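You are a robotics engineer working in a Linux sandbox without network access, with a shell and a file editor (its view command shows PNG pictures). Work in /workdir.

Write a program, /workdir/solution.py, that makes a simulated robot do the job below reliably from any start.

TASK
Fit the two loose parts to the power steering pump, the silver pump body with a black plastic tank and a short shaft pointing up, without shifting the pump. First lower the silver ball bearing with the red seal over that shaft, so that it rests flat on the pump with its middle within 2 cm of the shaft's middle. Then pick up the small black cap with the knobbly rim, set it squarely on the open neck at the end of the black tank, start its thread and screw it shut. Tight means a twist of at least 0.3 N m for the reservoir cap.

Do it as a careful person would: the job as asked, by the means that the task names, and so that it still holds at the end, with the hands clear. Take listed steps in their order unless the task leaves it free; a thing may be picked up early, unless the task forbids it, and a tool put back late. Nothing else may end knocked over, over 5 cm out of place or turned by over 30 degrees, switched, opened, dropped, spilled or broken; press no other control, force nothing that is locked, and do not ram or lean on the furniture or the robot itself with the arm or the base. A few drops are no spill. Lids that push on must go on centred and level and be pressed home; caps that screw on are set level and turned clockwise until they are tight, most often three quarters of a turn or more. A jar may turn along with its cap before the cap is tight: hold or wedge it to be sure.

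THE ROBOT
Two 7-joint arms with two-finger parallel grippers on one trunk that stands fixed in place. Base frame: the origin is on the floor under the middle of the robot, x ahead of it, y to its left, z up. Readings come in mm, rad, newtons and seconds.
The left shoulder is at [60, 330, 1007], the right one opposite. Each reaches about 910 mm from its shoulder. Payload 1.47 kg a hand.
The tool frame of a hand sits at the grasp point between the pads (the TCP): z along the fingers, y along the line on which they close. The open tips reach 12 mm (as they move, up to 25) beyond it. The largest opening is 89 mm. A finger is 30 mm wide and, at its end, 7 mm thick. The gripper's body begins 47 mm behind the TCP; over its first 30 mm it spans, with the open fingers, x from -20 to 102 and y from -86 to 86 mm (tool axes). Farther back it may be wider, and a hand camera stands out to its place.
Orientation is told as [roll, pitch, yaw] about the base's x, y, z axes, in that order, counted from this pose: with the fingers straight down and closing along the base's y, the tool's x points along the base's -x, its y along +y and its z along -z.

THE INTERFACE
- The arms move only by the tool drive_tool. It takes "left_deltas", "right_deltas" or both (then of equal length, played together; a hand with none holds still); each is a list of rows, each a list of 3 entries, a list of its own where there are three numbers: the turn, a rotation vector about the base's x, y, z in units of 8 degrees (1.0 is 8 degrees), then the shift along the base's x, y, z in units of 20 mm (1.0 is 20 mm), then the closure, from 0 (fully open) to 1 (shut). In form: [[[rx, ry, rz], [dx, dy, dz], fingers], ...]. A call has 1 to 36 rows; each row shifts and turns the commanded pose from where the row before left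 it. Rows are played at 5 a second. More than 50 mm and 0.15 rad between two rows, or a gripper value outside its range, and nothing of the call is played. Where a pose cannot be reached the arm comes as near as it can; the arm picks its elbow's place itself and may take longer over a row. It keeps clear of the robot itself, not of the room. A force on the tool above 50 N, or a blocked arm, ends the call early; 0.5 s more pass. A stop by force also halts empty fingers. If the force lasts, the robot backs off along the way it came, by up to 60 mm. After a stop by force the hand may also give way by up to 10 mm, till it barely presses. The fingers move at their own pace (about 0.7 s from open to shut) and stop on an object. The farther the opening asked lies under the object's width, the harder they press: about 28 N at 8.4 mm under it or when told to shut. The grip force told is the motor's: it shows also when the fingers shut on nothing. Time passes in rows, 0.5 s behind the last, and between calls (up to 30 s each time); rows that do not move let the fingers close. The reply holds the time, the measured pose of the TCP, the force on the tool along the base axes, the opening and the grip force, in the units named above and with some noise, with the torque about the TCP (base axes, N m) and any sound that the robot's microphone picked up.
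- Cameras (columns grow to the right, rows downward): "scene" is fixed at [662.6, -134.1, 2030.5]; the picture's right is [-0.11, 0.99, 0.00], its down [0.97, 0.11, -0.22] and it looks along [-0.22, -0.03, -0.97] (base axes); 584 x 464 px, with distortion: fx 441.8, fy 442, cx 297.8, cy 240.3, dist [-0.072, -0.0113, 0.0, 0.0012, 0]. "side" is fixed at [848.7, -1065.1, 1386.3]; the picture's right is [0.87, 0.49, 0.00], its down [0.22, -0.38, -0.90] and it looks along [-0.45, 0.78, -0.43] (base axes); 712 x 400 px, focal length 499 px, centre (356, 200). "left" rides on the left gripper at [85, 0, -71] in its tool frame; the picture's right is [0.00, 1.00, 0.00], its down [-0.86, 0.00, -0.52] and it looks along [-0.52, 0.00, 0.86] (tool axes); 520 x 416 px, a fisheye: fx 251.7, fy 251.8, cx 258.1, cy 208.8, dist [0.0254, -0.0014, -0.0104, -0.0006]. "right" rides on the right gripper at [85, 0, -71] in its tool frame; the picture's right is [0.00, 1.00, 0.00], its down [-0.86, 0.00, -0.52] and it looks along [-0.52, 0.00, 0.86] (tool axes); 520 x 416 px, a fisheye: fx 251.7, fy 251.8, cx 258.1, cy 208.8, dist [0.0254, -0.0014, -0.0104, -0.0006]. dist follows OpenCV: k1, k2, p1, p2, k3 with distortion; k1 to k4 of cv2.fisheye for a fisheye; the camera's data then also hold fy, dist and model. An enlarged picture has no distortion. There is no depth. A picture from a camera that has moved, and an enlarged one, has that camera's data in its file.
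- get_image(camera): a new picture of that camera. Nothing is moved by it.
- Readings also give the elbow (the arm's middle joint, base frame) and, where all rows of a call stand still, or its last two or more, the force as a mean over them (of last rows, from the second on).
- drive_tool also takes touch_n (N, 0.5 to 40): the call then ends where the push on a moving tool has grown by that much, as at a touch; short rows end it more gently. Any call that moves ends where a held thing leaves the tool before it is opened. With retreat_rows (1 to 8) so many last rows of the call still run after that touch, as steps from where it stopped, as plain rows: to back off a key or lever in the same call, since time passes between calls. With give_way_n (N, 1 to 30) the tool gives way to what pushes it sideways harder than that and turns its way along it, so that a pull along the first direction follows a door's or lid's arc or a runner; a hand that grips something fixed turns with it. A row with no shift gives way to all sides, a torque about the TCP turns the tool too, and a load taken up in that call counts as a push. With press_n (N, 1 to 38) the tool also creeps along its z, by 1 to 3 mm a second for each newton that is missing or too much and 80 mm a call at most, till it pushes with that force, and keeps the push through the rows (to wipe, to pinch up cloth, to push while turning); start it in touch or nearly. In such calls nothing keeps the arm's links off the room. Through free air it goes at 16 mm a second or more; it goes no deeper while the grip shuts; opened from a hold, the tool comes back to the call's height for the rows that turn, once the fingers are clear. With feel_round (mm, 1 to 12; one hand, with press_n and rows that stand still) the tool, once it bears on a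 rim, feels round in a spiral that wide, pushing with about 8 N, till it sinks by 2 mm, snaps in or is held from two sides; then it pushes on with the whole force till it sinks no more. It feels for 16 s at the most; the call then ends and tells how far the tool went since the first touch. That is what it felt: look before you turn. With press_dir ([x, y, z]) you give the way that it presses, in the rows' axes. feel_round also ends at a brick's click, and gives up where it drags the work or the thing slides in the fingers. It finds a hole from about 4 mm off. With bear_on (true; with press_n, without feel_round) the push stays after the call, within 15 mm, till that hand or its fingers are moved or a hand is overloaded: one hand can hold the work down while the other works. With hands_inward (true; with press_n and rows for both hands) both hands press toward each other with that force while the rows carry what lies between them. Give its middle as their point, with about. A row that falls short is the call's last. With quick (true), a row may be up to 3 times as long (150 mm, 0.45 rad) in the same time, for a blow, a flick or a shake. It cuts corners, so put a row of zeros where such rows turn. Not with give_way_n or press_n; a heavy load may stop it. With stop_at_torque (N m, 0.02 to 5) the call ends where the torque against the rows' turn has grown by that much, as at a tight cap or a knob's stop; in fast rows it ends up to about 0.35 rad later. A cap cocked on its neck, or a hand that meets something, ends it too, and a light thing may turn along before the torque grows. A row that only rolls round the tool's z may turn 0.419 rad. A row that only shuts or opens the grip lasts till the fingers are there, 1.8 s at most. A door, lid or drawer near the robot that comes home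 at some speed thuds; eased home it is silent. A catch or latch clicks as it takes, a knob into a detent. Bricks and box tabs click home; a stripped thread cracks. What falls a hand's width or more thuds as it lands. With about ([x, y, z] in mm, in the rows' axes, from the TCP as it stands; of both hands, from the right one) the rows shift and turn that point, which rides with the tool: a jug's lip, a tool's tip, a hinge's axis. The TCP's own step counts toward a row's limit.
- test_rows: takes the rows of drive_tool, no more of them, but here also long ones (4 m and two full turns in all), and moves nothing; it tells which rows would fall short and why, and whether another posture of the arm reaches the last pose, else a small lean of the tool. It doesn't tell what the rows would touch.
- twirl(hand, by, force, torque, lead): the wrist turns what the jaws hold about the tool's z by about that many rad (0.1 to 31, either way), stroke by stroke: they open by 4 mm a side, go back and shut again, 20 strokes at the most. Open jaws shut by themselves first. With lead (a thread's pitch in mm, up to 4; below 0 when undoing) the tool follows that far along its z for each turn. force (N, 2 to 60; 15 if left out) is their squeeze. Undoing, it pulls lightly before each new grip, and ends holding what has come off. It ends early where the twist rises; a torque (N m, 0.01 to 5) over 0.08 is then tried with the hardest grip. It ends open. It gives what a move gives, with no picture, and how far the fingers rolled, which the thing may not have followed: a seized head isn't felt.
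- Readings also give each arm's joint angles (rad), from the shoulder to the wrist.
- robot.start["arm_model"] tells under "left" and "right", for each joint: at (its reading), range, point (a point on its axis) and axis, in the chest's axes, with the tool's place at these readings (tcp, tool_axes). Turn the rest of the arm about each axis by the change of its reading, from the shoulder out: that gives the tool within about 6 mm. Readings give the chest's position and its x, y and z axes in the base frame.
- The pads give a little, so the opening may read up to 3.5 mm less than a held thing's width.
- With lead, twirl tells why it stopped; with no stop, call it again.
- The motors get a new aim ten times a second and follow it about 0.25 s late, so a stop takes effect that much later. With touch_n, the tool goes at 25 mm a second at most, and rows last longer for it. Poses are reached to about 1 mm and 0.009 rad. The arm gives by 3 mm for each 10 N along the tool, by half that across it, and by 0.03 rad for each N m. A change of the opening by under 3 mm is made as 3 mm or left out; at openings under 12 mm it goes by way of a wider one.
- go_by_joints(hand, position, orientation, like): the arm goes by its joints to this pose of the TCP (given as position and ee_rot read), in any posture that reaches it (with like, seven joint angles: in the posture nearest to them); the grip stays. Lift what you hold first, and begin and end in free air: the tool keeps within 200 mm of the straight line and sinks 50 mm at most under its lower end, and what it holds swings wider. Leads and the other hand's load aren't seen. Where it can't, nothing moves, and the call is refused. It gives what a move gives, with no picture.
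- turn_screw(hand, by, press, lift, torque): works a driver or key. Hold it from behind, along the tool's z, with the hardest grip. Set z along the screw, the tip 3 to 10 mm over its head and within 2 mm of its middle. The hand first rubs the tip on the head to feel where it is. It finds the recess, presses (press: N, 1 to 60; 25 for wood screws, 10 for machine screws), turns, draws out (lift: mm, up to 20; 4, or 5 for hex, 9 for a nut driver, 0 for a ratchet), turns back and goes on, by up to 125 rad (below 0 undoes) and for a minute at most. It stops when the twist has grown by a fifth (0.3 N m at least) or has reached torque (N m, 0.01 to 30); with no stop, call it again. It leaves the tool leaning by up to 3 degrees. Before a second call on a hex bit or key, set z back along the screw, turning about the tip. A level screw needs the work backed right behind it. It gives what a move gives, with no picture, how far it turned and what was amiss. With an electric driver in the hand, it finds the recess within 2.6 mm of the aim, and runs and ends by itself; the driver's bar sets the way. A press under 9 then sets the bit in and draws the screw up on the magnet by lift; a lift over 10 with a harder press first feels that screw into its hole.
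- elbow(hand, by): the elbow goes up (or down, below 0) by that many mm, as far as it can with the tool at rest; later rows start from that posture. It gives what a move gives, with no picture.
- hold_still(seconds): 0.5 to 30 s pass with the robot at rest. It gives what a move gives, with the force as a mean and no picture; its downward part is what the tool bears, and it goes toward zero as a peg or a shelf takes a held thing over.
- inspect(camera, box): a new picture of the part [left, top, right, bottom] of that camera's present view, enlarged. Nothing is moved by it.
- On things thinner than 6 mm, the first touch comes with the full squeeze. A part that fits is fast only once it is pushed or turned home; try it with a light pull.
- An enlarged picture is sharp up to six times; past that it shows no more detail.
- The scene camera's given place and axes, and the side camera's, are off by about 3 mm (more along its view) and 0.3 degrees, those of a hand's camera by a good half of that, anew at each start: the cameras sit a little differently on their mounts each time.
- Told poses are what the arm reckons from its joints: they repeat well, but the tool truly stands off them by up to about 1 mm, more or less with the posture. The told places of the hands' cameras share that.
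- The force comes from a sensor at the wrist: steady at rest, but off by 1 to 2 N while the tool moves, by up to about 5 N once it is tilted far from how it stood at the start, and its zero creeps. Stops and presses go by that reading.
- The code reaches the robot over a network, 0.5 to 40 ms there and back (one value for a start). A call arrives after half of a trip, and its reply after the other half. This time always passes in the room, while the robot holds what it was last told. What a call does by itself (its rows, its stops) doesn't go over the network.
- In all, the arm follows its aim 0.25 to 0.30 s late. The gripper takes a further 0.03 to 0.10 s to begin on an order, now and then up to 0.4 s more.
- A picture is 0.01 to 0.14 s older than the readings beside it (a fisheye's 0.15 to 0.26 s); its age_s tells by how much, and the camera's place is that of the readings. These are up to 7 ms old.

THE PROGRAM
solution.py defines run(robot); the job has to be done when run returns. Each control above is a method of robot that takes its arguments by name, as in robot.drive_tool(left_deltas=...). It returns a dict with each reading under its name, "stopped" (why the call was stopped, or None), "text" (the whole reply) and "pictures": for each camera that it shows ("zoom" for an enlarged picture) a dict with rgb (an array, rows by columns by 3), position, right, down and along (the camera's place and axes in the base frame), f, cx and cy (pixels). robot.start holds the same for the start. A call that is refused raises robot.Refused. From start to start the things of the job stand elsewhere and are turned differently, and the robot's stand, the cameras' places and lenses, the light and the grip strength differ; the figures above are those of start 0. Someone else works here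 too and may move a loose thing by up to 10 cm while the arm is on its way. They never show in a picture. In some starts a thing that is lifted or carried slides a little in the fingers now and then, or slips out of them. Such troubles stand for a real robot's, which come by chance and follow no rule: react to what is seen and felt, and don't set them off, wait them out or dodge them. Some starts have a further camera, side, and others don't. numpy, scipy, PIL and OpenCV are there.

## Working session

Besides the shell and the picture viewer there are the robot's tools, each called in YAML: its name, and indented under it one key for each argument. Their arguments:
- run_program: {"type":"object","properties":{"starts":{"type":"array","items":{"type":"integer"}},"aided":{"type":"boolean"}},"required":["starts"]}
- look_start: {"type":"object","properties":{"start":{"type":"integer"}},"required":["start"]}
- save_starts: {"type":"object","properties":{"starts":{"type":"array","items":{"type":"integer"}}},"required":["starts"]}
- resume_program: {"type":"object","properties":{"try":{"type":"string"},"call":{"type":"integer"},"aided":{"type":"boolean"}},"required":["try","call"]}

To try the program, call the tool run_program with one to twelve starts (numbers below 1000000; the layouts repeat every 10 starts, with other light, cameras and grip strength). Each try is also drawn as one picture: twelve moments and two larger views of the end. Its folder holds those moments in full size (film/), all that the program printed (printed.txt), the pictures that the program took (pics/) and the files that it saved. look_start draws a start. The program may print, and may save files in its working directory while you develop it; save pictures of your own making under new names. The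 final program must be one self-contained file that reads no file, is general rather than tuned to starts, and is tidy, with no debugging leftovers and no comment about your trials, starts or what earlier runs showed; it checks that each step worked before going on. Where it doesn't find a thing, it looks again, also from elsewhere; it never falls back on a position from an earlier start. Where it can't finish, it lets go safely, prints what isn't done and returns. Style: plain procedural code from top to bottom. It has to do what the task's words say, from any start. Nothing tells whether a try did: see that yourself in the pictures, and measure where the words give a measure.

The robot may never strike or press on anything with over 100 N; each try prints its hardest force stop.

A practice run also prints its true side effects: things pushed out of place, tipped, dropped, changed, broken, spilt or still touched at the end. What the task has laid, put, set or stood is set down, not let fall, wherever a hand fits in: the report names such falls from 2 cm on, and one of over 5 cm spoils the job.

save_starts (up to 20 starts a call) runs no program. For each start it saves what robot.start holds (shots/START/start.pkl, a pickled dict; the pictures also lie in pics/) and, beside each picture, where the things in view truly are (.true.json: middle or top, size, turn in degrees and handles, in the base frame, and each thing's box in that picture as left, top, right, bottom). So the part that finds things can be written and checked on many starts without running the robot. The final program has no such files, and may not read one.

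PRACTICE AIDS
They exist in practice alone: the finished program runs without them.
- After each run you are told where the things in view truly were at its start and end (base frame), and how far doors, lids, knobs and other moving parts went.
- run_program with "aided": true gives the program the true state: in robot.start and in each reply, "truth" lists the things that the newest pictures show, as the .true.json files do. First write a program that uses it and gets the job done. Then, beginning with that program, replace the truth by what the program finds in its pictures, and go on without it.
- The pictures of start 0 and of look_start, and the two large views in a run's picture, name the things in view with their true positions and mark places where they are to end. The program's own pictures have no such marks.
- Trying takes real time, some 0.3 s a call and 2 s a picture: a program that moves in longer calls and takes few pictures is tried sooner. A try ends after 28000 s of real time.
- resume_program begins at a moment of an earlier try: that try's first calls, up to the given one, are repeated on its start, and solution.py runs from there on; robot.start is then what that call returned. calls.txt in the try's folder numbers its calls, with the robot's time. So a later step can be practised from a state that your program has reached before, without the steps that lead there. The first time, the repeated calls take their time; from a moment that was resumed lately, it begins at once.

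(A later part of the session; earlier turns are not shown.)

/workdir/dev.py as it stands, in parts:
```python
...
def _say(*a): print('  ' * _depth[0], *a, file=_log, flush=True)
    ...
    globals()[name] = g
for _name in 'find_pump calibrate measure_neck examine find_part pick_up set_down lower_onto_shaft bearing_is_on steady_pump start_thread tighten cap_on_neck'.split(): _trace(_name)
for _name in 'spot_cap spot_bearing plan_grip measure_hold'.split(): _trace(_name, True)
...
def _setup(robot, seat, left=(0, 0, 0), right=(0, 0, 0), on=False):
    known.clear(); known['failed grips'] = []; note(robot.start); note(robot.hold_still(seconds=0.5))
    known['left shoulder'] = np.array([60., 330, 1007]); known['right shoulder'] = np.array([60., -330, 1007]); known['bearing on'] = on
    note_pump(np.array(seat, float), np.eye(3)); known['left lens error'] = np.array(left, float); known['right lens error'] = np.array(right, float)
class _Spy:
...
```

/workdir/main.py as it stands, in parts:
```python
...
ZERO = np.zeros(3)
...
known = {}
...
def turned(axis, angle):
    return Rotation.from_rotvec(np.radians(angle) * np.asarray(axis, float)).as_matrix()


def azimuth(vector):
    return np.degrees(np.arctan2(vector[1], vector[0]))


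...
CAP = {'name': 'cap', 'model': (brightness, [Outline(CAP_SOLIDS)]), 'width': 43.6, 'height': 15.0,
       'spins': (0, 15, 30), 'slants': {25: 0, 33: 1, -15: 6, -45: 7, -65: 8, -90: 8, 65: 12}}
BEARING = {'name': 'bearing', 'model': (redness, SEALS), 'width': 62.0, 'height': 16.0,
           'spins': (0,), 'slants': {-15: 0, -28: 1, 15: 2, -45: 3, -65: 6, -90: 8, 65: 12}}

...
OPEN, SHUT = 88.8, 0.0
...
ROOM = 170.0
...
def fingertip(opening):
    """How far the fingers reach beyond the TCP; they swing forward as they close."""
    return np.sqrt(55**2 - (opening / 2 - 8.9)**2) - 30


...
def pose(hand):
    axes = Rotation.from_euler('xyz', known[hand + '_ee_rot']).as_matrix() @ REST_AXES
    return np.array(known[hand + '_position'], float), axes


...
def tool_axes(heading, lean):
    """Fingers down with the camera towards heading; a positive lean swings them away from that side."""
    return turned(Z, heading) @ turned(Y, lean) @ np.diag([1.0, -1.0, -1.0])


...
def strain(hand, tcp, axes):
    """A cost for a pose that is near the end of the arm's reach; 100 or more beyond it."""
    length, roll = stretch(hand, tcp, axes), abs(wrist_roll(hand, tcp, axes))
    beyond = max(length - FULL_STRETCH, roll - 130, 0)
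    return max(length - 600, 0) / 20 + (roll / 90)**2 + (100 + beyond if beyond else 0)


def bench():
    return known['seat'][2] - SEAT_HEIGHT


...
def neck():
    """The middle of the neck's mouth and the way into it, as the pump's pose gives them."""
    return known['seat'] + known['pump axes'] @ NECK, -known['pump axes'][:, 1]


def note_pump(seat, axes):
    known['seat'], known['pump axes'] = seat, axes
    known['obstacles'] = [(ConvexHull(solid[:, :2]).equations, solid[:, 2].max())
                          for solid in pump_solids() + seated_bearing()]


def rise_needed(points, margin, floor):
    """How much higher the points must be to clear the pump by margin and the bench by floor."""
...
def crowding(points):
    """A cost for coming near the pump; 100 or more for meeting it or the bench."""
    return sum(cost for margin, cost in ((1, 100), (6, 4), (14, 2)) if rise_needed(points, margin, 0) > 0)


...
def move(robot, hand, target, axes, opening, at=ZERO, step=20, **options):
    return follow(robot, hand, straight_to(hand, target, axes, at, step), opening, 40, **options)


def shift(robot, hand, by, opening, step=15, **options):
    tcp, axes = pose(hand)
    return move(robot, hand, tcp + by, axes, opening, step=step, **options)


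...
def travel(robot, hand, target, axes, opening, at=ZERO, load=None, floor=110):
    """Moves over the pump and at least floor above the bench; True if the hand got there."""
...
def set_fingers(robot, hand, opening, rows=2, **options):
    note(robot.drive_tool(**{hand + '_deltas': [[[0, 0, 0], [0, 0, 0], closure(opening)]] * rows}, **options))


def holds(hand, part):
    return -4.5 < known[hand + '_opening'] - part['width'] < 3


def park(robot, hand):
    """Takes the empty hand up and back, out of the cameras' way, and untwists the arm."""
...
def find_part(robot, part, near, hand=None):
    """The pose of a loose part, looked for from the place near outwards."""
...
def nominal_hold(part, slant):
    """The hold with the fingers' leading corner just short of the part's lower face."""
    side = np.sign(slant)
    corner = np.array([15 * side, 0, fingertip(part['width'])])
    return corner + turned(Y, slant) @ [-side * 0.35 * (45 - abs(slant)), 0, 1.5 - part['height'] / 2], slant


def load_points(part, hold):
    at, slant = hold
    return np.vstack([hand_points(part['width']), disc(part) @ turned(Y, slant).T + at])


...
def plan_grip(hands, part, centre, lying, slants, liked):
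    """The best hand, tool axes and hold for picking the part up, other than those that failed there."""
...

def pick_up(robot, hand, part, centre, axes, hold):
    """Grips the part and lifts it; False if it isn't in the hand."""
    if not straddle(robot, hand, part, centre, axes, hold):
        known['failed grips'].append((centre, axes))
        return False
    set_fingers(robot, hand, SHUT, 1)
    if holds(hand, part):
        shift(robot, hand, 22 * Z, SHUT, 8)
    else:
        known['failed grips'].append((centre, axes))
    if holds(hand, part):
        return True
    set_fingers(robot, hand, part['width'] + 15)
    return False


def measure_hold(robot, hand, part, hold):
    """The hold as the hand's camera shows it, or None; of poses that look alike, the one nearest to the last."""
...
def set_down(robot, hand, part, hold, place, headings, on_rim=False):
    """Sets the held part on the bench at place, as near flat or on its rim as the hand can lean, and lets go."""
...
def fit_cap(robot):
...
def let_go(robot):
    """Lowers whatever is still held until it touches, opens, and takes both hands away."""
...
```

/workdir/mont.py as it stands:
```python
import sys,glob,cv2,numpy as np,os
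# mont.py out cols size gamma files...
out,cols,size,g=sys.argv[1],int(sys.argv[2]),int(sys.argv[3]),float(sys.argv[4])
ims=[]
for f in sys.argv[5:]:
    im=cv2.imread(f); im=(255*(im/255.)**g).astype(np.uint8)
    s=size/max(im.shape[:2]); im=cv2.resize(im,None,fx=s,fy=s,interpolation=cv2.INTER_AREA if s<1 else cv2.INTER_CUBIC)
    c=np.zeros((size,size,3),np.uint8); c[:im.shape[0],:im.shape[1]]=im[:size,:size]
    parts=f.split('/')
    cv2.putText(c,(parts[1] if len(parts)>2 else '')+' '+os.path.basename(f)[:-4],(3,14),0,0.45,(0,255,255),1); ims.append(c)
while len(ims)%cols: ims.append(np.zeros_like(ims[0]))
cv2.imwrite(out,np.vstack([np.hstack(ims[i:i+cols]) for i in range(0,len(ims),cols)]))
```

View /workdir/runs/058_start84/film.png

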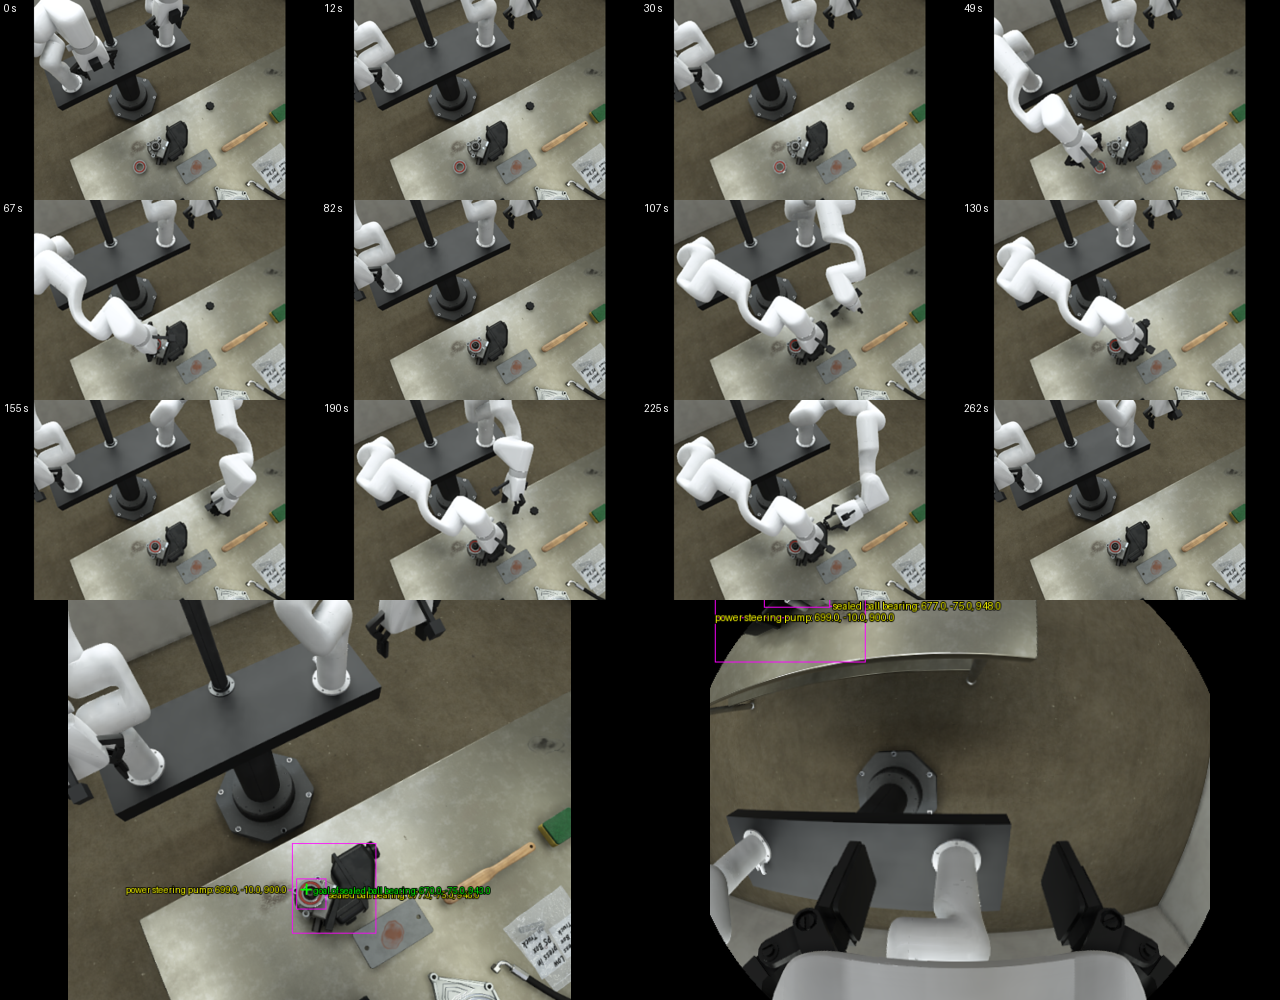

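```bash
cd /workdir; cat > r1.py <<'E'

VERBOSE = True
def run(robot):
    r = _Spy(robot)
    _setup(r, (673.8, -73.6, 937.9), (1.8, -0.1, 1.1), (1.6, -0.3, -0.2), True)
    def pump():
        t = r.get_image(camera='scene').get('truth') or []
        _say('PUMP', [(x['name'], x.get('centre')) for x in t if 'pump' in x['name'] or 'cap' in x['name']])
    pump()
    place, lying = np.array([636.3, 115.2, 867.]), tool_axes(0, 0)
    mouth, inward = neck()
    _, axes, hold = plan_grip(['left'], CAP, place, lying, CAP['slants'], lambda _: tool_axes(azimuth(inward), 0))
    pick_up(r, 'left', CAP, place, axes, hold)
    pump()
    set_down(r, 'left', CAP, hold, mouth - ROOM * inward, [azimuth(inward)], False)
    pump()
E
cat main.py dev.py r1.py > solution.py
```

```text
(no output)
```

resume_program:
  try: "058_start84"
  call: 82
  aided: true

```text
start 84: the program crashed; ended at 157 s after 13 calls; force stops 0; side effects: steering pump/cap tipped; steering pump/cap is still touched; picture: runs/059_start84/film.png
truly, at the start (base frame, mm): sealed ball bearing middle [711.0, -177.0, 868.0], turned 26.0 degrees; power steering pump middle [696.0, -6.0, 900.0], turned 0.0 degrees; pump shaft middle [674.0, -73.0, 953.0], turned to 0.0 degrees (shut 0.0, open 360.0)
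truly, at the end (base frame, mm): sealed ball bearing middle [674.0, -72.0, 948.0], turned 27.0 degrees; power steering pump middle [696.0, -6.0, 900.0], turned 0.0 degrees; reservoir cap middle [651.0, 269.0, 902.0], turned -121.0 degrees; wire brush middle [835.0, 320.0, 880.0], turned -90.0 degrees; bare steel backing plate middle [835.0, 50.0, 865.0], turned -90.0 degrees; pump shaft middle [674.0, -72.0, 953.0], turned to -0.0 degrees (shut 0.0, open 360.0); sponge middle [835.0, 560.0, 876.0]; steering hose fitting middle [1041.0, 233.0, 870.0], turned -90.0 degrees; marked bag middle [1043.0, 374.0, 867.0], turned -90.0 degrees; machined pump bracket middle [1031.0, 97.0, 871.0], turned -90.0 degrees
truly, parts that move: pump shaft turns from 0 (shut) to 360 (open) degrees: 0 at the start, 0 to 0 on the way, -0 at the end
Traceback (most recent call last):
  File "solution.py", line 1179, in run
    set_down(r, 'left', CAP, hold, mouth - ROOM * inward, [azimuth(inward)], False)
    ~~~~~~~~^^^^^^^^^^^^^^^^^^^^^^^^^^^^^^^^^^^^^^^^^^^^^^^^^^^^^^^^^^^^^^^^^^^^^^^
  File "solution.py", line 1102, in g
    try: r = f(*a, **k)
             ~^^^^^^^^^
  File "solution.py", line 811, in set_down
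    raise RuntimeError(f'there is no room to set the {part["name"]} down')
RuntimeError: there is no room to set the cap down
```

```bash
cd /workdir; d=$(ls -d runs/* | tail -1); echo $d; cut -c1-200 $d/log.txt
```

```text
runs/059_start84
 PUMP [('power steering pump', [696.0, -6.0, 900.0]), ('reservoir cap', [636.0, 115.0, 867.0]), ('pump shaft', [674.0, -72.0, 953.0])]
  plan_grip -> (left, [0.07, -0.25, -0.97], ([-3.3  0.  20.4], -15))
 142s #2 pick_up left cap [636.3 115.2 867. ] [0.07, -0.25, -0.97] ([-3.3  0.  20.4], -15)
   . 3 left {} [635.3, 116.9, 927.3] F [-0.5, 0.8, 0.1] T [-0.13, -0.08, -0.01] op 58.9 []
   fit01 0.96 straddleC [636.1 114.  867. ] moved [-0.2 -1.2 -0. ] [0.0, 0.0, -1.0] 0.3s
   . 6 left {} [636.7, 116.1, 911.3] F [-0.4, 0.6, 0.0] T [-0.1, -0.05, 0.0] op 58.9 []
   . 7 left {'touch_n': 5} [634.6, 116.2, 887.6] F [-0.3, 0.8, -0.3] T [-0.12, -0.04, -0.01] op 58.9 []
   . 8 left {} [634.7, 116.2, 887.8] F [-0.2, 0.8, -0.2] T [-0.13, -0.03, 0.0] op 44.2 []
   . 9 left {} [633.7, 117.1, 905.4] F [-1.3, 2.4, -7.9] T [0.05, 0.09, 0.0] op 44.2 []
  pick_up -> True
 PUMP [('power steering pump', [695.0, -6.0, 900.0]), ('reservoir cap', [634.0, 116.0, 885.0]), ('pump shaft', [674.0, -72.0, 953.0]), ('machined pump bracket', [1031.0, 97.0, 871.0])]
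 152s #10 set_down left cap ([-3.3  0.  20.4], -15) [649.6 269.  901.9] (-90.00) False
   . 11 left {} [650.7, 268.6, 904.1] F [-0.3, 0.7, -0.3] T [-0.12, -0.04, 0.01] op 43.5 []
   . 12 left {'touch_n': 2.5} [651.2, 269.7, 902.8] F [0.1, 0.9, 0.2] T [-0.16, -0.01, 0.0] op 43.5 ["stopped in row 3 (left hand): the force on the tool changed by as much as was asked; the commanded
   . 13 left {} [650.8, 269.4, 922.6] F [-0.1, 0.9, -0.4] T [-0.16, 0.0, 0.0] op 43.5 []
```

```bash
cd /workdir; python - <<'E'
s = open('main.py').read()

old = '''def pick_up(robot, hand, part, centre, axes, hold):
    """Grips the part and lifts it; False if it isn't in the hand."""
'''
new = '''def draw_out(robot, hand, part, hold):
    """Takes the gripped part the shortest way out from under the pump's overhangs, so that lifting it can't catch."""
    tcp, axes = pose(hand)
    points = load_points(part, hold) @ axes.T + tcp
    shifts = (turned(Z, angle) @ (length * X) for length in range(0, 60, 4) for angle in range(0, 360, 15))
    out = next((by for by in shifts if rise_needed(points + by, 6, -99) == 0), ZERO)
    if out.any():
        shift(robot, hand, out + 2 * Z, SHUT, 4, touch_n=6)


def pick_up(robot, hand, part, centre, axes, hold):
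    """Grips the part and lifts it; False if it isn't in the hand."""
'''
assert old in s; s = s.replace(old, new)

old = '''    if holds(hand, part):
        shift(robot, hand, 22 * Z, SHUT, 8)
'''
new = '''    if holds(hand, part):
        if centre[2] < bench() + part['width'] / 2 + 4:
            draw_out(robot, hand, part, hold)
        shift(robot, hand, 22 * Z, SHUT, 8)
'''
assert old in s; s = s.replace(old, new)

old = s[s.index("    at, slant = hold\n    points, options = load_points(part, hold), []"):s.index("        if holds(hand, part):\n            move(robot, hand, rest - 15 * Z")]
new = '''    for attempt in range(4):
        at, slant = hold = measure_hold(robot, hand, part, hold) or hold
        points, options = load_points(part, hold), []
        for heading in headings:
            axes = tool_axes(heading, np.clip(slant - (90 if on_rim else 0), -58, 34))
            around = (points - at) @ axes.T
            rest = place * [1, 1, 0] + Z * (bench() - around[:, 2].min())
            options.append((strain(hand, rest - axes @ at, axes) + crowding(around + rest + Z), rest, axes))
        _, rest, axes = sorted(options, key=lambda option: option[0])[attempt % len(options)]
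        travel(robot, hand, rest + 25 * Z, axes, SHUT, at, points, 22)
'''
s = s.replace(old, new)
open('main.py', 'w').write(s)
E
sed -n '/^def draw_out/,/^# -.* the bearing/p' main.py; awk 'length>120' main.py
sed -i "s/'find_pump calibrate /'draw_out find_pump calibrate /" dev.py
cat main.py dev.py r1.py > solution.py
```

```text
def draw_out(robot, hand, part, hold):
    """Takes the gripped part the shortest way out from under the pump's overhangs, so that lifting it can't catch."""
    tcp, axes = pose(hand)
    points = load_points(part, hold) @ axes.T + tcp
    shifts = (turned(Z, angle) @ (length * X) for length in range(0, 60, 4) for angle in range(0, 360, 15))
    out = next((by for by in shifts if rise_needed(points + by, 6, -99) == 0), ZERO)
    if out.any():
        shift(robot, hand, out + 2 * Z, SHUT, 4, touch_n=6)


def pick_up(robot, hand, part, centre, axes, hold):
    """Grips the part and lifts it; False if it isn't in the hand."""
    if not straddle(robot, hand, part, centre, axes, hold):
        known['failed grips'].append((centre, axes))
        return False
    set_fingers(robot, hand, SHUT, 1)
    if holds(hand, part):
        if centre[2] < bench() + part['width'] / 2 + 4:
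            draw_out(robot, hand, part, hold)
        shift(robot, hand, 22 * Z, SHUT, 8)
    else:
        known['failed grips'].append((centre, axes))
    if holds(hand, part):
        return True
    set_fingers(robot, hand, part['width'] + 15)
    return False


def measure_hold(robot, hand, part, hold):
    """The hold as the hand's camera shows it, or None; of poses that look alike, the one nearest to the last."""
    pic = close_up(robot, hand, carried(hand, hold[0]), part['width'] / 2 + 20)
    tcp, axes = pose(hand)
    hidden = placed(hand_solids(known[hand + '_opening'])[:4], tcp, axes)
    pivots = [(angle, ZERO) for angle in (0, -20, 20, -45, 45, -70, 70)]
    slides = [(0, 16 * way) for way in (-X, X, Z)]
    found = []
    for pivot, slide in pivots + slides:
        place = tcp + axes @ (hold[0] + slide)
        guesses = [axes @ turned(Y, hold[1] + pivot) @ turned(Z, spin) for spin in part['spins']]
        share, centre, lying = fit([pic], part['model'], place, guesses, (8, 8, 8, 12, 12, 30), hidden)
        at, face = axes.T @ (centre - tcp), axes.T @ lying[:, 2]
        slant = np.degrees(np.arctan2(face[0], face[2]))
        if share > 0.33 and abs(at[1]) < 3:
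            found.append((share - abs(slant - hold[1]) / 250, (at * [1, 0, 1], slant)))
        if share > 0.55 and found:
            break
    return max(found, key=lambda entry: entry[0], default=(0, None))[1]


def set_down(robot, hand, part, hold, place, headings, on_rim=False):
    """Sets the held part on the bench at place, as near flat or on its rim as the hand can lean, and lets go."""
    for attempt in range(4):
        at, slant = hold = measure_hold(robot, hand, part, hold) or hold
        points, options = load_points(part, hold), []
        for heading in headings:
            axes = tool_axes(heading, np.clip(slant - (90 if on_rim else 0), -58, 34))
            around = (points - at) @ axes.T
            rest = place * [1, 1, 0] + Z * (bench() - around[:, 2].min())
            options.append((strain(hand, rest - axes @ at, axes) + crowding(around + rest + Z), rest, axes))
        _, rest, axes = sorted(options, key=lambda option: option[0])[attempt % len(options)]
        travel(robot, hand, rest + 25 * Z, axes, SHUT, at, points, 22)
        if holds(hand, part):
            move(robot, hand, rest - 15 * Z, axes, SHUT, at, 2, touch_n=2.5)
        if not holds(hand, part) or carried(hand, at)[2] < rest[2] + 16:
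            break
        shift(robot, hand, 20 * Z, SHUT)
    else:
        raise RuntimeError(f'there is no room to set the {part["name"]} down')
    set_fingers(robot, hand, part['width'] + 5, 6)
    set_fingers(robot, hand, part['width'] + 15, 1)
    shift(robot, hand, 50 * Z, part['width'] + 15)


# ---------------------------------------------------------------- the bearing
```

resume_program:
  try: "058_start84"
  call: 82
  aided: true

```text
start 84: the program ran to its end; ended at 166 s after 19 calls; force stops 0; side effects: none; picture: runs/060_start84/film.png
truly, at the start (base frame, mm): sealed ball bearing middle [711.0, -177.0, 868.0], turned 26.0 degrees; power steering pump middle [696.0, -6.0, 900.0], turned 0.0 degrees; pump shaft middle [674.0, -73.0, 953.0], turned to 0.0 degrees (shut 0.0, open 360.0)
truly, at the end (base frame, mm): sealed ball bearing middle [674.0, -72.0, 948.0], turned 27.0 degrees; power steering pump middle [696.0, -6.0, 900.0], turned 0.0 degrees; reservoir cap middle [650.0, 269.0, 867.0], turned -111.0 degrees; wire brush middle [835.0, 320.0, 880.0], turned -90.0 degrees; bare steel backing plate middle [835.0, 50.0, 865.0], turned -90.0 degrees; pump shaft middle [674.0, -72.0, 953.0], turned to -0.0 degrees (shut 0.0, open 360.0); sponge middle [835.0, 560.0, 876.0]; steering hose fitting middle [1041.0, 233.0, 870.0], turned -90.0 degrees; marked bag middle [1043.0, 374.0, 867.0], turned -90.0 degrees; machined pump bracket middle [1031.0, 97.0, 871.0], turned -90.0 degrees
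truly, parts that move: pump shaft turns from 0 (shut) to 360 (open) degrees: 0 at the start, 0 to 0 on the way, -0 at the end
```

```bash
cd /workdir; d=$(ls -d runs/* | tail -1); echo $d; cut -c1-200 $d/log.txt
```

```text
runs/060_start84
 PUMP [('power steering pump', [696.0, -6.0, 900.0]), ('reservoir cap', [636.0, 115.0, 867.0]), ('pump shaft', [674.0, -72.0, 953.0])]
  plan_grip -> (left, [0.07, -0.25, -0.97], ([-3.3  0.  20.4], -15))
 142s #2 pick_up left cap [636.3 115.2 867. ] [0.07, -0.25, -0.97] ([-3.3  0.  20.4], -15)
   . 3 left {} [636.2, 116.5, 926.9] F [-0.4, 0.9, -0.1] T [-0.15, -0.07, 0.0] op 58.9 []
   fit01 0.94 straddleC [635.8 114.1 866.9] moved [-0.5 -1.1 -0.1] [0.0, 0.0, -1.0] 0.3s
   . 6 left {} [635.0, 116.1, 911.9] F [-0.4, 0.6, 0.0] T [-0.09, -0.05, 0.02] op 58.9 []
   . 7 left {'touch_n': 5} [635.0, 116.0, 887.5] F [-0.2, 0.7, -0.2] T [-0.1, -0.03, 0.01] op 58.9 []
   . 8 left {} [635.1, 116.0, 887.7] F [-0.2, 1.0, -0.2] T [-0.15, -0.04, 0.0] op 44.2 []
   152s #8 draw_out left cap ([-3.3  0.  20.4], -15)
     . 9 left {'touch_n': 6} [642.8, 129.0, 888.6] F [-0.3, 0.8, -0.7] T [-0.14, -0.03, 0.01] op 44.2 []
   . 10 left {} [642.9, 129.9, 910.6] F [-0.3, 0.9, -0.7] T [-0.16, -0.03, 0.0] op 44.2 []
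  pick_up -> True
 PUMP [('power steering pump', [696.0, -6.0, 900.0]), ('reservoir cap', [643.0, 129.0, 891.0]), ('pump shaft', [674.0, -72.0, 953.0]), ('machined pump bracket', [1031.0, 97.0, 871.0])]
 155s #11 set_down left cap ([-3.3  0.  20.4], -15) [649.6 269.  901.9] (-90.00) False
     fit02 0.67 measure_holdC [643.3 128.4 890.1] moved [-0.   0.9  0. ] [-0.01, -0.02, -1.0] 0.2s
    measure_hold -> ([-4.1 -0.  20.1], -14.44)
   . 14 left {} [648.9, 269.4, 910.9] F [-0.2, 1.0, -0.4] T [-0.14, -0.03, 0.0] op 44.2 []
   . 15 left {'touch_n': 2.5} [649.4, 269.2, 887.7] F [-0.2, 1.0, 0.2] T [-0.16, -0.05, 0.03] op 44.2 ["stopped in row 14 (left hand): the force on the tool changed by as much as was asked; the comman
   . 16 left {} [649.4, 269.2, 887.7] F [-0.3, 1.0, -0.2] T [-0.15, -0.03, 0.01] op 48.6 []
   . 17 left {} [649.4, 269.2, 887.7] F [-0.3, 1.0, -0.2] T [-0.15, -0.03, 0.01] op 58.9 []
   . 18 left {} [649.2, 269.4, 938.2] F [-0.4, 1.1, -0.4] T [-0.17, -0.04, 0.01] op 58.9 []
 PUMP [('power steering pump', [696.0, -6.0, 900.0]), ('reservoir cap', [650.0, 269.0, 867.0]), ('pump shaft', [674.0, -72.0, 953.0]), ('machined pump bracket', [1031.0, 97.0, 871.0])]
```

```bash
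cd /workdir; cat > t23.py <<'E'
import numpy as np, sys
from main import *
known['failed grips'] = []
known['left shoulder'] = np.array([60., 330, 1007]); known['right shoulder'] = np.array([60., -330, 1007]); known['bearing on'] = True
for sx in (674., 724.):
    note_pump(np.array([sx, -73.6, 940]), np.eye(3))
    mouth, inward = neck()
    print('mouth', mouth)
    for dy in (-10, -5, 0, 5, 10, 15, 25):
        row = []
        for dx in (-40, -25, -10, 0, 10, 25, 40):
            place = np.array([mouth[0] + dx, mouth[1] + dy, 867.5])
            try:
                _, axes, hold = plan_grip(['left'], CAP, place, tool_axes(0, 0), CAP['slants'], lambda _: tool_axes(azimuth(inward), 0))
                row.append('%4d/%4d' % (hold[1], azimuth(np.cross(Z, axes[:, 1]))))
            except RuntimeError:
                row.append('    --   ')
        print('%4d' % dy, ' '.join(row))
E
time python t23.py
```

```text
mouth [649.8  99.  904. ]
 -10  -15/ -29     --        --        --        --        --        --   
  -5  -15/ -29  -15/ -45  -15/ -59     --        --        --        --   
   0  -15/ -45  -15/ -45  -15/ -59     --        --        --        --   
   5  -15/ -45  -15/ -45   25/ 105     --        --        --        --   
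  10  -45/ -45  -15/ -59   25/ 105     --      25/  90     --      25/  59
  15  -15/ -45  -15/ -59   25/ 105   25/  90   25/  90   25/  75   25/  59
  25   25/ 105   25/ 105   25/ 105   25/  90   25/  75   25/  75   25/  59
mouth [699.8  99.  904. ]
 -10  -15/ -29     --        --        --        --        --        --   
  -5  -15/ -29  -15/ -45  -15/ -59     --        --        --        --   
   0  -15/ -45  -15/ -45  -15/ -59     --        --        --        --   
   5  -15/ -45  -15/ -45   25/ 105     --        --        --        --   
  10  -45/ -45  -15/ -59   25/ 105     --      25/  90     --        --   
  15  -15/ -45  -15/ -59   25/ 105   25/  90   25/  90   25/  75     --   
  25   25/ 105   25/ 105   25/ 105   25/  90   25/  75   25/  75  -15/ -89
real	0m33.957s
user	0m33.992s
sys	0m0.116s
```

```bash
cd /workdir; python - <<'E'
s = open('main.py').read()
old = '''    """The hold with the fingers' leading corner just short of the part's lower face."""
    side = np.sign(slant)
    corner = np.array([15 * side, 0, fingertip(part['width'])])
'''
new = '''    """The hold with the fingers' leading corner just short of the part's lower face.

    Without slant the part is taken near the fingers' edge, for reaching one that lies close by the pump.
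    """
    side = np.sign(slant)
    corner = np.array([15 * side if slant else -10, 0, fingertip(part['width'])])
'''
assert old in s; s = s.replace(old, new)
old = "{25: 0, 33: 1, -15: 6, -45: 7, -65: 8, -90: 8, 65: 12}"; assert old in s
s = s.replace(old, "{25: 0, 33: 1, -15: 6, -45: 7, -65: 8, -90: 8, 0: 11, 65: 12}")
old = "{-15: 0, -28: 1, 15: 2, -45: 3, -65: 6, -90: 8, 65: 12}"; assert old in s
s = s.replace(old, "{-15: 0, -28: 1, 15: 2, -45: 3, -65: 6, -90: 8, 0: 11, 65: 12}")
open('main.py', 'w').write(s)
E
time python t23.py; cat drops.py; cat drops2.py
```

```text
mouth [649.8  99.  904. ]
 -10  -15/ -29     --        --        --        --        --        --   
  -5  -15/ -29  -15/ -45  -15/ -59     --        --        --        --   
   0  -15/ -45  -15/ -45  -15/ -59     --        --        --       0/  59
   5  -15/ -45  -15/ -45   25/ 105    0/  90    0/  90    0/  75    0/  59
  10  -45/ -45  -15/ -59   25/ 105    0/  90   25/  90    0/  75   25/  59
  15  -15/ -45  -15/ -59   25/ 105   25/  90   25/  90   25/  75   25/  59
  25   25/ 105   25/ 105   25/ 105   25/  90   25/  75   25/  75   25/  59
mouth [699.8  99.  904. ]
 -10  -15/ -29     --        --        --        --        --        --   
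  -5  -15/ -29  -15/ -45  -15/ -59     --        --        --        --   
   0  -15/ -45  -15/ -45  -15/ -59     --        --        --        --   
   5  -15/ -45  -15/ -45   25/ 105    0/  90    0/  90    0/  75     --   
  10  -45/ -45  -15/ -59   25/ 105    0/  90   25/  90    0/  75     --   
  15  -15/ -45  -15/ -59   25/ 105   25/  90   25/  90   25/  75     --   
  25   25/ 105   25/ 105   25/ 105   25/  90   25/  75   25/  75  -15/ -89

DROPS = {'bearing': 3, 'cap': 3}; _rng = []
def BEFORE(robot, name, k):
    if not _rng: _rng.append(np.random.default_rng(int(abs(robot.start['left_position'][0]) * 10) + SEED))
    if name != 'drive_tool' or len(k) > 1: return
    h = 'left' if 'left_deltas' in k else 'right'; rows = k[h + '_deltas']
    for part in (BEARING, CAP):
        if holds(h, part) and known[h + '_grip_force'] > 10 and rows[0][2] == 1 and len(rows) >= 6 and DROPS[part['name']] > 0:
            DROPS[part['name']] -= 1
            rows = [list(r) for r in rows[:32]] + [[[0, 0, 0], [0, 0, 0], 1.0] for _ in range(4)]
            n = len(rows) - 4
            i = int(_rng[0].integers(max(n - 6, 0), n - 1) if part is BEARING else _rng[0].integers(max(n - 4, 0), n + 2))
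            rows[i][2] = rows[i + 1][2] = closure(part['width'] + 14)
            k[h + '_deltas'] = rows[:i + 4]; _say('DROP', part['name'], i, n)
SEED = 1

_st = {'armed': False, 'left': 1}
def BEFORE(robot, name, k):
    if name != 'drive_tool': return
    if 'stop_at_torque' in k and _st['left']:
        _st['armed'] = True; _st['left'] -= 1; return
    if _st['armed']:
        _st['armed'] = False
        h = 'left' if 'left_deltas' in k else 'right'
        k[h + '_deltas'] = [[[0, 0, 0], [0, 0, 0], closure(58)]] * 3 + [[[0, 0, 0], [0, 1, 0], closure(58)]] + [[[0, 0, 0], [0, 0, 0], 1.0]] * 4
        _say('DROP on neck')
real	0m47.323s
user	0m47.423s
sys	0m0.072s
```

```bash
cd /workdir; cat > r2.py <<'E'

def run(robot):
    r = _Spy(robot)
    _setup(r, (673.8, -73.6, 937.9), (1.8, -0.1, 1.1), (1.6, -0.3, -0.2), True)
    def pump():
        t = r.get_image(camera='scene').get('truth') or []
        _say('PUMP', [(x['name'], x.get('centre')) for x in t if 'steering pump' in x['name'] or 'cap' in x['name']])
    mouth, inward = neck(); liked = lambda _: tool_axes(azimuth(inward), 0)
    place, lying = np.array([636.3, 115.2, 867.]), tool_axes(0, 0)
    _, axes, hold = plan_grip(['left'], CAP, place, lying, CAP['slants'], liked)
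    pick_up(r, 'left', CAP, place, axes, hold)
    set_down(r, 'left', CAP, hold, mouth - ROOM * inward, [azimuth(inward)], False)
    spots = [(2, 6), (18, 6), (4, 8)]
    for n, (dx, dy) in enumerate(spots):
        place, lying = find_part(r, CAP, mouth - ROOM * inward, 'left')
        axes, hold = tool_axes(90, 0), nominal_hold(CAP, 0)
        pick_up(r, 'left', CAP, place, axes, hold)
        goal = np.array([mouth[0] + dx, mouth[1] + dy, 869.5])
        move(r, 'left', goal + 40 * Y, axes, SHUT, hold[0]); move(r, 'left', goal, axes, SHUT, hold[0], 5)
        set_fingers(r, 'left', 55, 4); shift(r, 'left', 60 * Y + 10 * Z, 55); park(r, 'left'); pump()
        if n == len(spots) - 1: break
        place, lying = find_part(r, CAP, mouth - 30 * inward, 'left')
        _, axes, hold = plan_grip(['left'], CAP, place, lying, CAP['slants'], liked)
        if pick_up(r, 'left', CAP, place, axes, hold):
            set_down(r, 'left', CAP, hold, mouth - ROOM * inward, [azimuth(inward)], False)
        pump()
    _say('==== FULL')
    fit_cap(r); let_go(r)
E
cat main.py dev.py r2.py > solution.py
```

```text
(no output)
```

resume_program:
  try: "058_start84"
  call: 82
  aided: true

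```text
start 84: the program ran to its end; ended at 474 s after 215 calls; force stops 0; side effects: none; picture: runs/061_start84/film.png
truly, at the start (base frame, mm): sealed ball bearing middle [711.0, -177.0, 868.0], turned 26.0 degrees; power steering pump middle [696.0, -6.0, 900.0], turned 0.0 degrees; pump shaft middle [674.0, -73.0, 953.0], turned to 0.0 degrees (shut 0.0, open 360.0)
truly, at the end (base frame, mm): sealed ball bearing middle [679.0, -93.0, 948.0], turned 24.0 degrees; power steering pump middle [703.0, -29.0, 900.0], turned -3.0 degrees
truly, parts that move: pump shaft turns from 0 (shut) to 360 (open) degrees: 0 at the start, 0 to 0 on the way, -0 at the end
```

```bash
cd /workdir; d=$(ls -d runs/* | tail -1); echo $d; grep -v "parked\|TRUE\|spot_cap\|examine\|find_part ca" $d/log.txt | cut -c1-150
```

```text
runs/061_start84
  plan_grip -> (left, [0.07, -0.25, -0.97], ([-3.3  0.  20.4], -15))
 142s #1 pick_up left cap [636.3 115.2 867. ] [0.07, -0.25, -0.97] ([-3.3  0.  20.4], -15)
   fit01 0.95 straddleC [635.9 114.1 866.9] moved [-0.4 -1.1 -0.1] [0.0, 0.0, -1.0] 0.3s
   . 6 left {'touch_n': 5} [635.8, 115.9, 887.0] F [-0.3, 0.9, -0.3] T [-0.14, -0.04, 0.01] op 58.9 []
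   152s #7 draw_out left cap ([-3.3  0.  20.4], -15)
     . 8 left {'touch_n': 6} [643.6, 129.2, 889.0] F [-0.4, 0.8, -0.5] T [-0.13, -0.06, 0.01] op 44.2 []
  pick_up -> True
 155s #9 set_down left cap ([-3.3  0.  20.4], -15) [649.6 269.  901.9] (-90.00) False
     fit02 0.67 measure_holdC [644.  128.2 890.5] moved [ 0.1  1.1 -0. ] [0.0, -0.01, -1.0] 0.3s
    measure_hold -> ([-4.3 -0.  20.1], -14.19)
   . 13 left {'touch_n': 2.5} [650.1, 270.3, 886.9] F [-0.1, 0.8, 0.0] T [-0.16, -0.04, 0.02] op 44.2 ["stopped in row 15 (left hand): the force on th
  find_part -> ([650.9 270.1 866.9], [-0.0, -0.0, -1.0])
 177s #23 pick_up left cap [650.9 270.1 866.9] [0.0, 0.0, -1.0] ([-10.    0.   17.5], 0)
   fit04 0.72 straddleC [650.2 270.6 866.4] moved [-0.7  0.5 -0.5] [-0.0, 0.01, -1.0] 0.2s
   . 28 left {'touch_n': 5} [650.5, 280.8, 883.2] F [0.0, 0.4, 0.3] T [-0.05, 0.01, 0.0] op 58.9 []
   187s #29 draw_out left cap ([-10.    0.   17.5], 0)
  pick_up -> True
 PUMP [('power steering pump', [696.0, -10.0, 900.0])]
  find_part -> ([653.4 111.6 866.7], [0.0, 0.0, -1.0])
  plan_grip -> (left, [0.01, -0.26, -0.97], ([-3.3  0.  20.4], -15))
 205s #41 pick_up left cap [653.4 111.6 866.7] [0.01, -0.26, -0.97] ([-3.3  0.  20.4], -15)
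   fit06 0.72 straddleC [653.  110.8 866.8] moved [-0.5 -0.9  0. ] [0.0, 0.0, -1.0] 0.3s
   . 46 left {'touch_n': 5} [652.8, 112.3, 887.1] F [-0.2, 0.8, -0.2] T [-0.12, -0.03, 0.01] op 58.2 []
   215s #47 draw_out left cap ([-3.3  0.  20.4], -15)
     . 48 left {'touch_n': 6} [663.0, 130.3, 888.4] F [-0.3, 0.7, -0.2] T [-0.11, -0.04, 0.01] op 44.2 []
  pick_up -> True
 218s #49 set_down left cap ([-3.3  0.  20.4], -15) [649.6 269.  901.9] (-90.00) False
     fit07 0.82 measure_holdC [663.  129.3 889.4] moved [ 0.2  1.1 -0.4] [0.01, -0.01, -1.0] 0.3s
    measure_hold -> ([-4.5 -0.  20.5], -14.58)
   . 53 left {'touch_n': 2.5} [650.2, 269.0, 887.2] F [0.0, 1.1, 0.1] T [-0.14, -0.01, 0.01] op 44.2 ["stopped in row 14 (left hand): the force on the
 PUMP [('power steering pump', [696.0, -10.0, 900.0]), ('reservoir cap', [650.0, 269.0, 867.0])]
  find_part -> ([651.2 268.9 866.8], [-0.0, 0.0, -1.0])
 237s #63 pick_up left cap [651.2 268.9 866.8] [0.0, 0.0, -1.0] ([-10.    0.   17.5], 0)
   fit09 0.71 straddleC [650.6 269.2 866.2] moved [-0.7  0.3 -0.6] [-0.0, 0.01, -1.0] 0.3s
   . 68 left {'touch_n': 5} [650.7, 280.2, 882.5] F [-0.1, 0.1, 0.2] T [-0.01, -0.02, -0.01] op 58.9 []
   247s #69 draw_out left cap ([-10.    0.   17.5], 0)
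  pick_up -> True
 PUMP [('power steering pump', [696.0, -11.0, 900.0])]
  find_part -> ([669.9 110.5 866.6], [0.0, 0.0, -1.0])
  plan_grip -> (left, [0.0, 0.0, -1.0], ([-10.    0.   17.5], 0))
 266s #81 pick_up left cap [669.9 110.5 866.6] [0.0, 0.0, -1.0] ([-10.    0.   17.5], 0)
   fit11 0.13 straddleC [670.  115.6 866.4] moved [ 0.2  5.1 -0.2] [-0.01, 0.0, -1.0] 0.2s
  pick_up -> False
 PUMP [('power steering pump', [696.0, -11.0, 900.0]), ('reservoir cap', [669.0, 111.0, 867.0])]
  find_part -> ([669.9 110.5 866.6], [0.0, 0.0, -1.0])
 282s #91 pick_up left cap [669.9 110.5 866.6] [0.0, 0.0, -1.0] ([-10.    0.   17.5], 0)
   fit13 0.15 straddleC [669.9 115.4 866.4] moved [-0.   4.9 -0.2] [-0.0, -0.0, -1.0] 0.3s
  pick_up -> False
 PUMP [('power steering pump', [703.0, -30.0, 900.0])]
 ==== FULL
  find_part -> ([692.3  95.  866.9], [-0.0, 0.0, -1.0])
  plan_grip -> (left, [-0.0, 0.0, -1.0], ([-10.    0.   17.5], 0))
 306s #106 pick_up left cap [692.3  95.  866.9] [-0.0, 0.0, -1.0] ([-10.    0.   17.5], 0)
   fit15 0.47 straddleC [692.1  95.7 866.5] moved [-0.1  0.7 -0.4] [0.02, 0.0, -1.0] 0.4s
   . 111 left {'touch_n': 5} [698.2, 103.7, 883.5] F [0.1, 0.3, 0.1] T [-0.06, 0.02, 0.01] op 58.9 []
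   316s #112 draw_out left cap ([-10.    0.   17.5], 0)
     . 113 left {'touch_n': 6} [715.4, 114.6, 885.3] F [-0.2, 0.5, -0.1] T [-0.06, -0.02, 0.01] op 43.5 []
  pick_up -> True
 319s #114 set_down left cap ([-10.    0.   17.5], 0) [649.6 269.  901.9] (-90.00) False
     fit16 0.46 measure_holdC [709.8 106.4 890.4] moved [ 0.5 -0.1  0.8] [0.05, -0.01, -1.0] 0.3s
     fit17 0.43 measure_holdC [709.9 106.2 890.6] moved [ 0.6 -0.3  1. ] [0.04, -0.05, -1.0] 0.2s
     fit18 0.31 measure_holdC [709.2 107.  888.9] moved [-0.2  0.4 -0.7] [0.04, 0.16, -0.99] 0.2s
     fit19 0.23 measure_holdC [710.8 107.6 893. ] moved [1.5 1.1 3.4] [-0.32, -0.55, -0.77] 0.2s
     fit20 0.22 measure_holdC [716.2 109.1 883.5] moved [ 6.8  2.6 -6.1] [0.46, 0.59, -0.66] 0.2s
     fit21 0.27 measure_holdC [711.7 108.5 893.9] moved [2.4 2.  4.3] [-0.65, -0.74, -0.18] 0.2s
     fit22 0.27 measure_holdC [716.3 112.9 894.9] moved [7.  6.4 5.4] [0.59, 0.76, -0.26] 0.2s
     fit23 0.45 measure_holdC [709.7 106.4 890.1] moved [10.3 12.4  0.5] [0.04, 0.01, -1.0] 0.2s
     fit24 0.42 measure_holdC [709.8 107.3 892. ] moved [ -9.5 -11.7   2.5] [-0.05, -0.02, -1.0] 0.2s
     fit25 0.43 measure_holdC [709.6 106.4 890. ] moved [ 0.2  0.1 16.4] [0.03, 0.02, -1.0] 0.3s
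    measure_hold -> ([-9.8  0.  16.7], 1.65)
   . 117 left {} [665.8, 227.5, 906.3] F [-0.3, 0.5, 0.0] T [-0.07, -0.03, 0.02] op 0.0 ['stopped in row 17 (left hand): the held thing left the tool;
  find_part -> ([671.  214.  866.6], [-0.0, -0.0, -1.0])
  plan_grip -> (left, [0.3, 0.29, -0.91], ([ 6.1  0.  21. ], 25))
 339s #126 steady_pump right
   . 128 right {'touch_n': 3} [718.9, 0.9, 963.1] F [0.2, -0.3, 0.3] T [0.04, 0.04, 0.04] op 0.0 ["stopped in row 9 (right hand): the force on the too
   . 129 right {'press_n': 20, 'press_dir': [0, 0, -1], 'bear_on': True} [718.9, 1.0, 962.9] F [-7.0, -4.5, 19.9] T [-0.17, 0.36, 0.05] op 0.0 []
  steady_pump -> True
 350s #129 measure_neck left
   fit27 0.02 measure_neck [648.4 101.3 902.2] moved [-1.2  2.3  0.3] [-0.01, -1.0, 0.0] 0.1s
 358s #135 find_pump
   fit28 0.50 fit_tank [679.7 -95.7 936. ] moved [-3.2 -6.1  1.8] [0.0, 0.0, 1.0] 0.2s
   fit29 0.55 measure_shaft+ [678.3 -95.5 937.7] moved [-1.4  0.2  1.7] [0.0, 0.0, 1.0] 0.1s
   fit30 0.78 measure_shaftE [678.3 -95.5 937.7] moved [-1.4  0.2  1.7] [0.0, 0.0, 1.0] 0.1s
  find_part -> ([671.  214.  866.9], [0.0, -0.0, -1.0])
  plan_grip -> (left, [0.21, 0.37, -0.91], ([ 6.1  0.  21. ], 25))
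 387s #152 steady_pump right
   . 154 right {'touch_n': 3} [727.9, -23.7, 960.7] F [-0.1, 0.0, 0.3] T [-0.02, 0.02, 0.0] op 0.0 ["stopped in row 10 (right hand): the force on the 
   . 155 right {'press_n': 20, 'press_dir': [0, 0, -1], 'bear_on': True} [727.7, -23.7, 960.6] F [-7.5, -4.2, 19.9] T [-0.14, 0.34, 0.03] op 0.0 []
  steady_pump -> True
 397s #155 measure_neck left
   fit32 0.82 measure_neck [662.9  78.  903.2] moved [-0.1 -0.1  1.5] [-0.04, -1.0, 0.0] 0.2s
  measure_neck -> ([662.9  78.  903.2], [-0. -1.  0.])
 405s #161 pick_up left cap [671.  214.  866.9] [0.21, 0.37, -0.91] ([ 6.1  0.  21. ], 25)
   fit33 0.61 straddleC [669.9 213.1 866.4] moved [-1.  -0.9 -0.5] [0.0, -0.0, -1.0] 0.2s
   . 166 left {'touch_n': 5} [668.1, 210.1, 888.1] F [0.6, -1.0, 0.0] T [0.15, 0.08, 0.07] op 58.9 []
   414s #167 draw_out left cap ([ 6.1  0.  21. ], 25)
  pick_up -> True
 416s #168 start_thread left ([ 6.1  0.  21. ], 25) [662.9  78.  903.2] [-0. -1.  0.]
     fit34 0.77 measure_holdC [665.3 130.8 902.6] moved [-0.5  0.2 -1.3] [-0.04, -1.0, 0.0] 0.2s
    measure_hold -> ([ 4.8 -0.  21.4], 25.31)
   . 174 left {'touch_n': 6} [666.0, 108.2, 907.4] F [-0.9, 6.4, -0.7] T [-0.23, 0.07, -0.15] op 44.2 []
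   . 175 left {'stop_at_torque': 0.3} [662.0, 107.5, 907.4] F [1.9, 6.1, -2.3] T [-0.23, 0.09, -0.31] op 44.2 []
  start_thread -> (started, ([ 4.8 -0.  21.4], 25.31))
 431s #178 tighten left [663.1  86.  902.9] [-0. -1.  0.]
  tighten -> True
 twists [0.06, 0.11, 0.11, 0.13, 0.07, 0.1, 0.08, 0.09, 0.09, 0.08, 0.07, 0.1, 0.14, 0.17, 0.21, 0.21, 0.27, 0.23, 0.04, 0.04, 0.34, 0.39, 0.43, 0.39,
 461s #209 cap_on_neck left [662.9  78.  903.2] [-0. -1.  0.]
   fit35 0.71 cap_on_neckC [663.5  86.1 903. ] moved [ 0.2  0.6 -0.3] [-0.05, -1.0, -0.02] 0.3s
  cap_on_neck -> [663.5  86.1 903. ]
```

```bash
cd /workdir; d=runs/061_start84; python mont.py v/m1.png 3 400 1 $d/fit04.jpg $d/fit10.jpg $d/fit11.jpg $d/fit14.jpg $d/fit15.jpg $d/fit16.jpg
```

```text
(no output)
```

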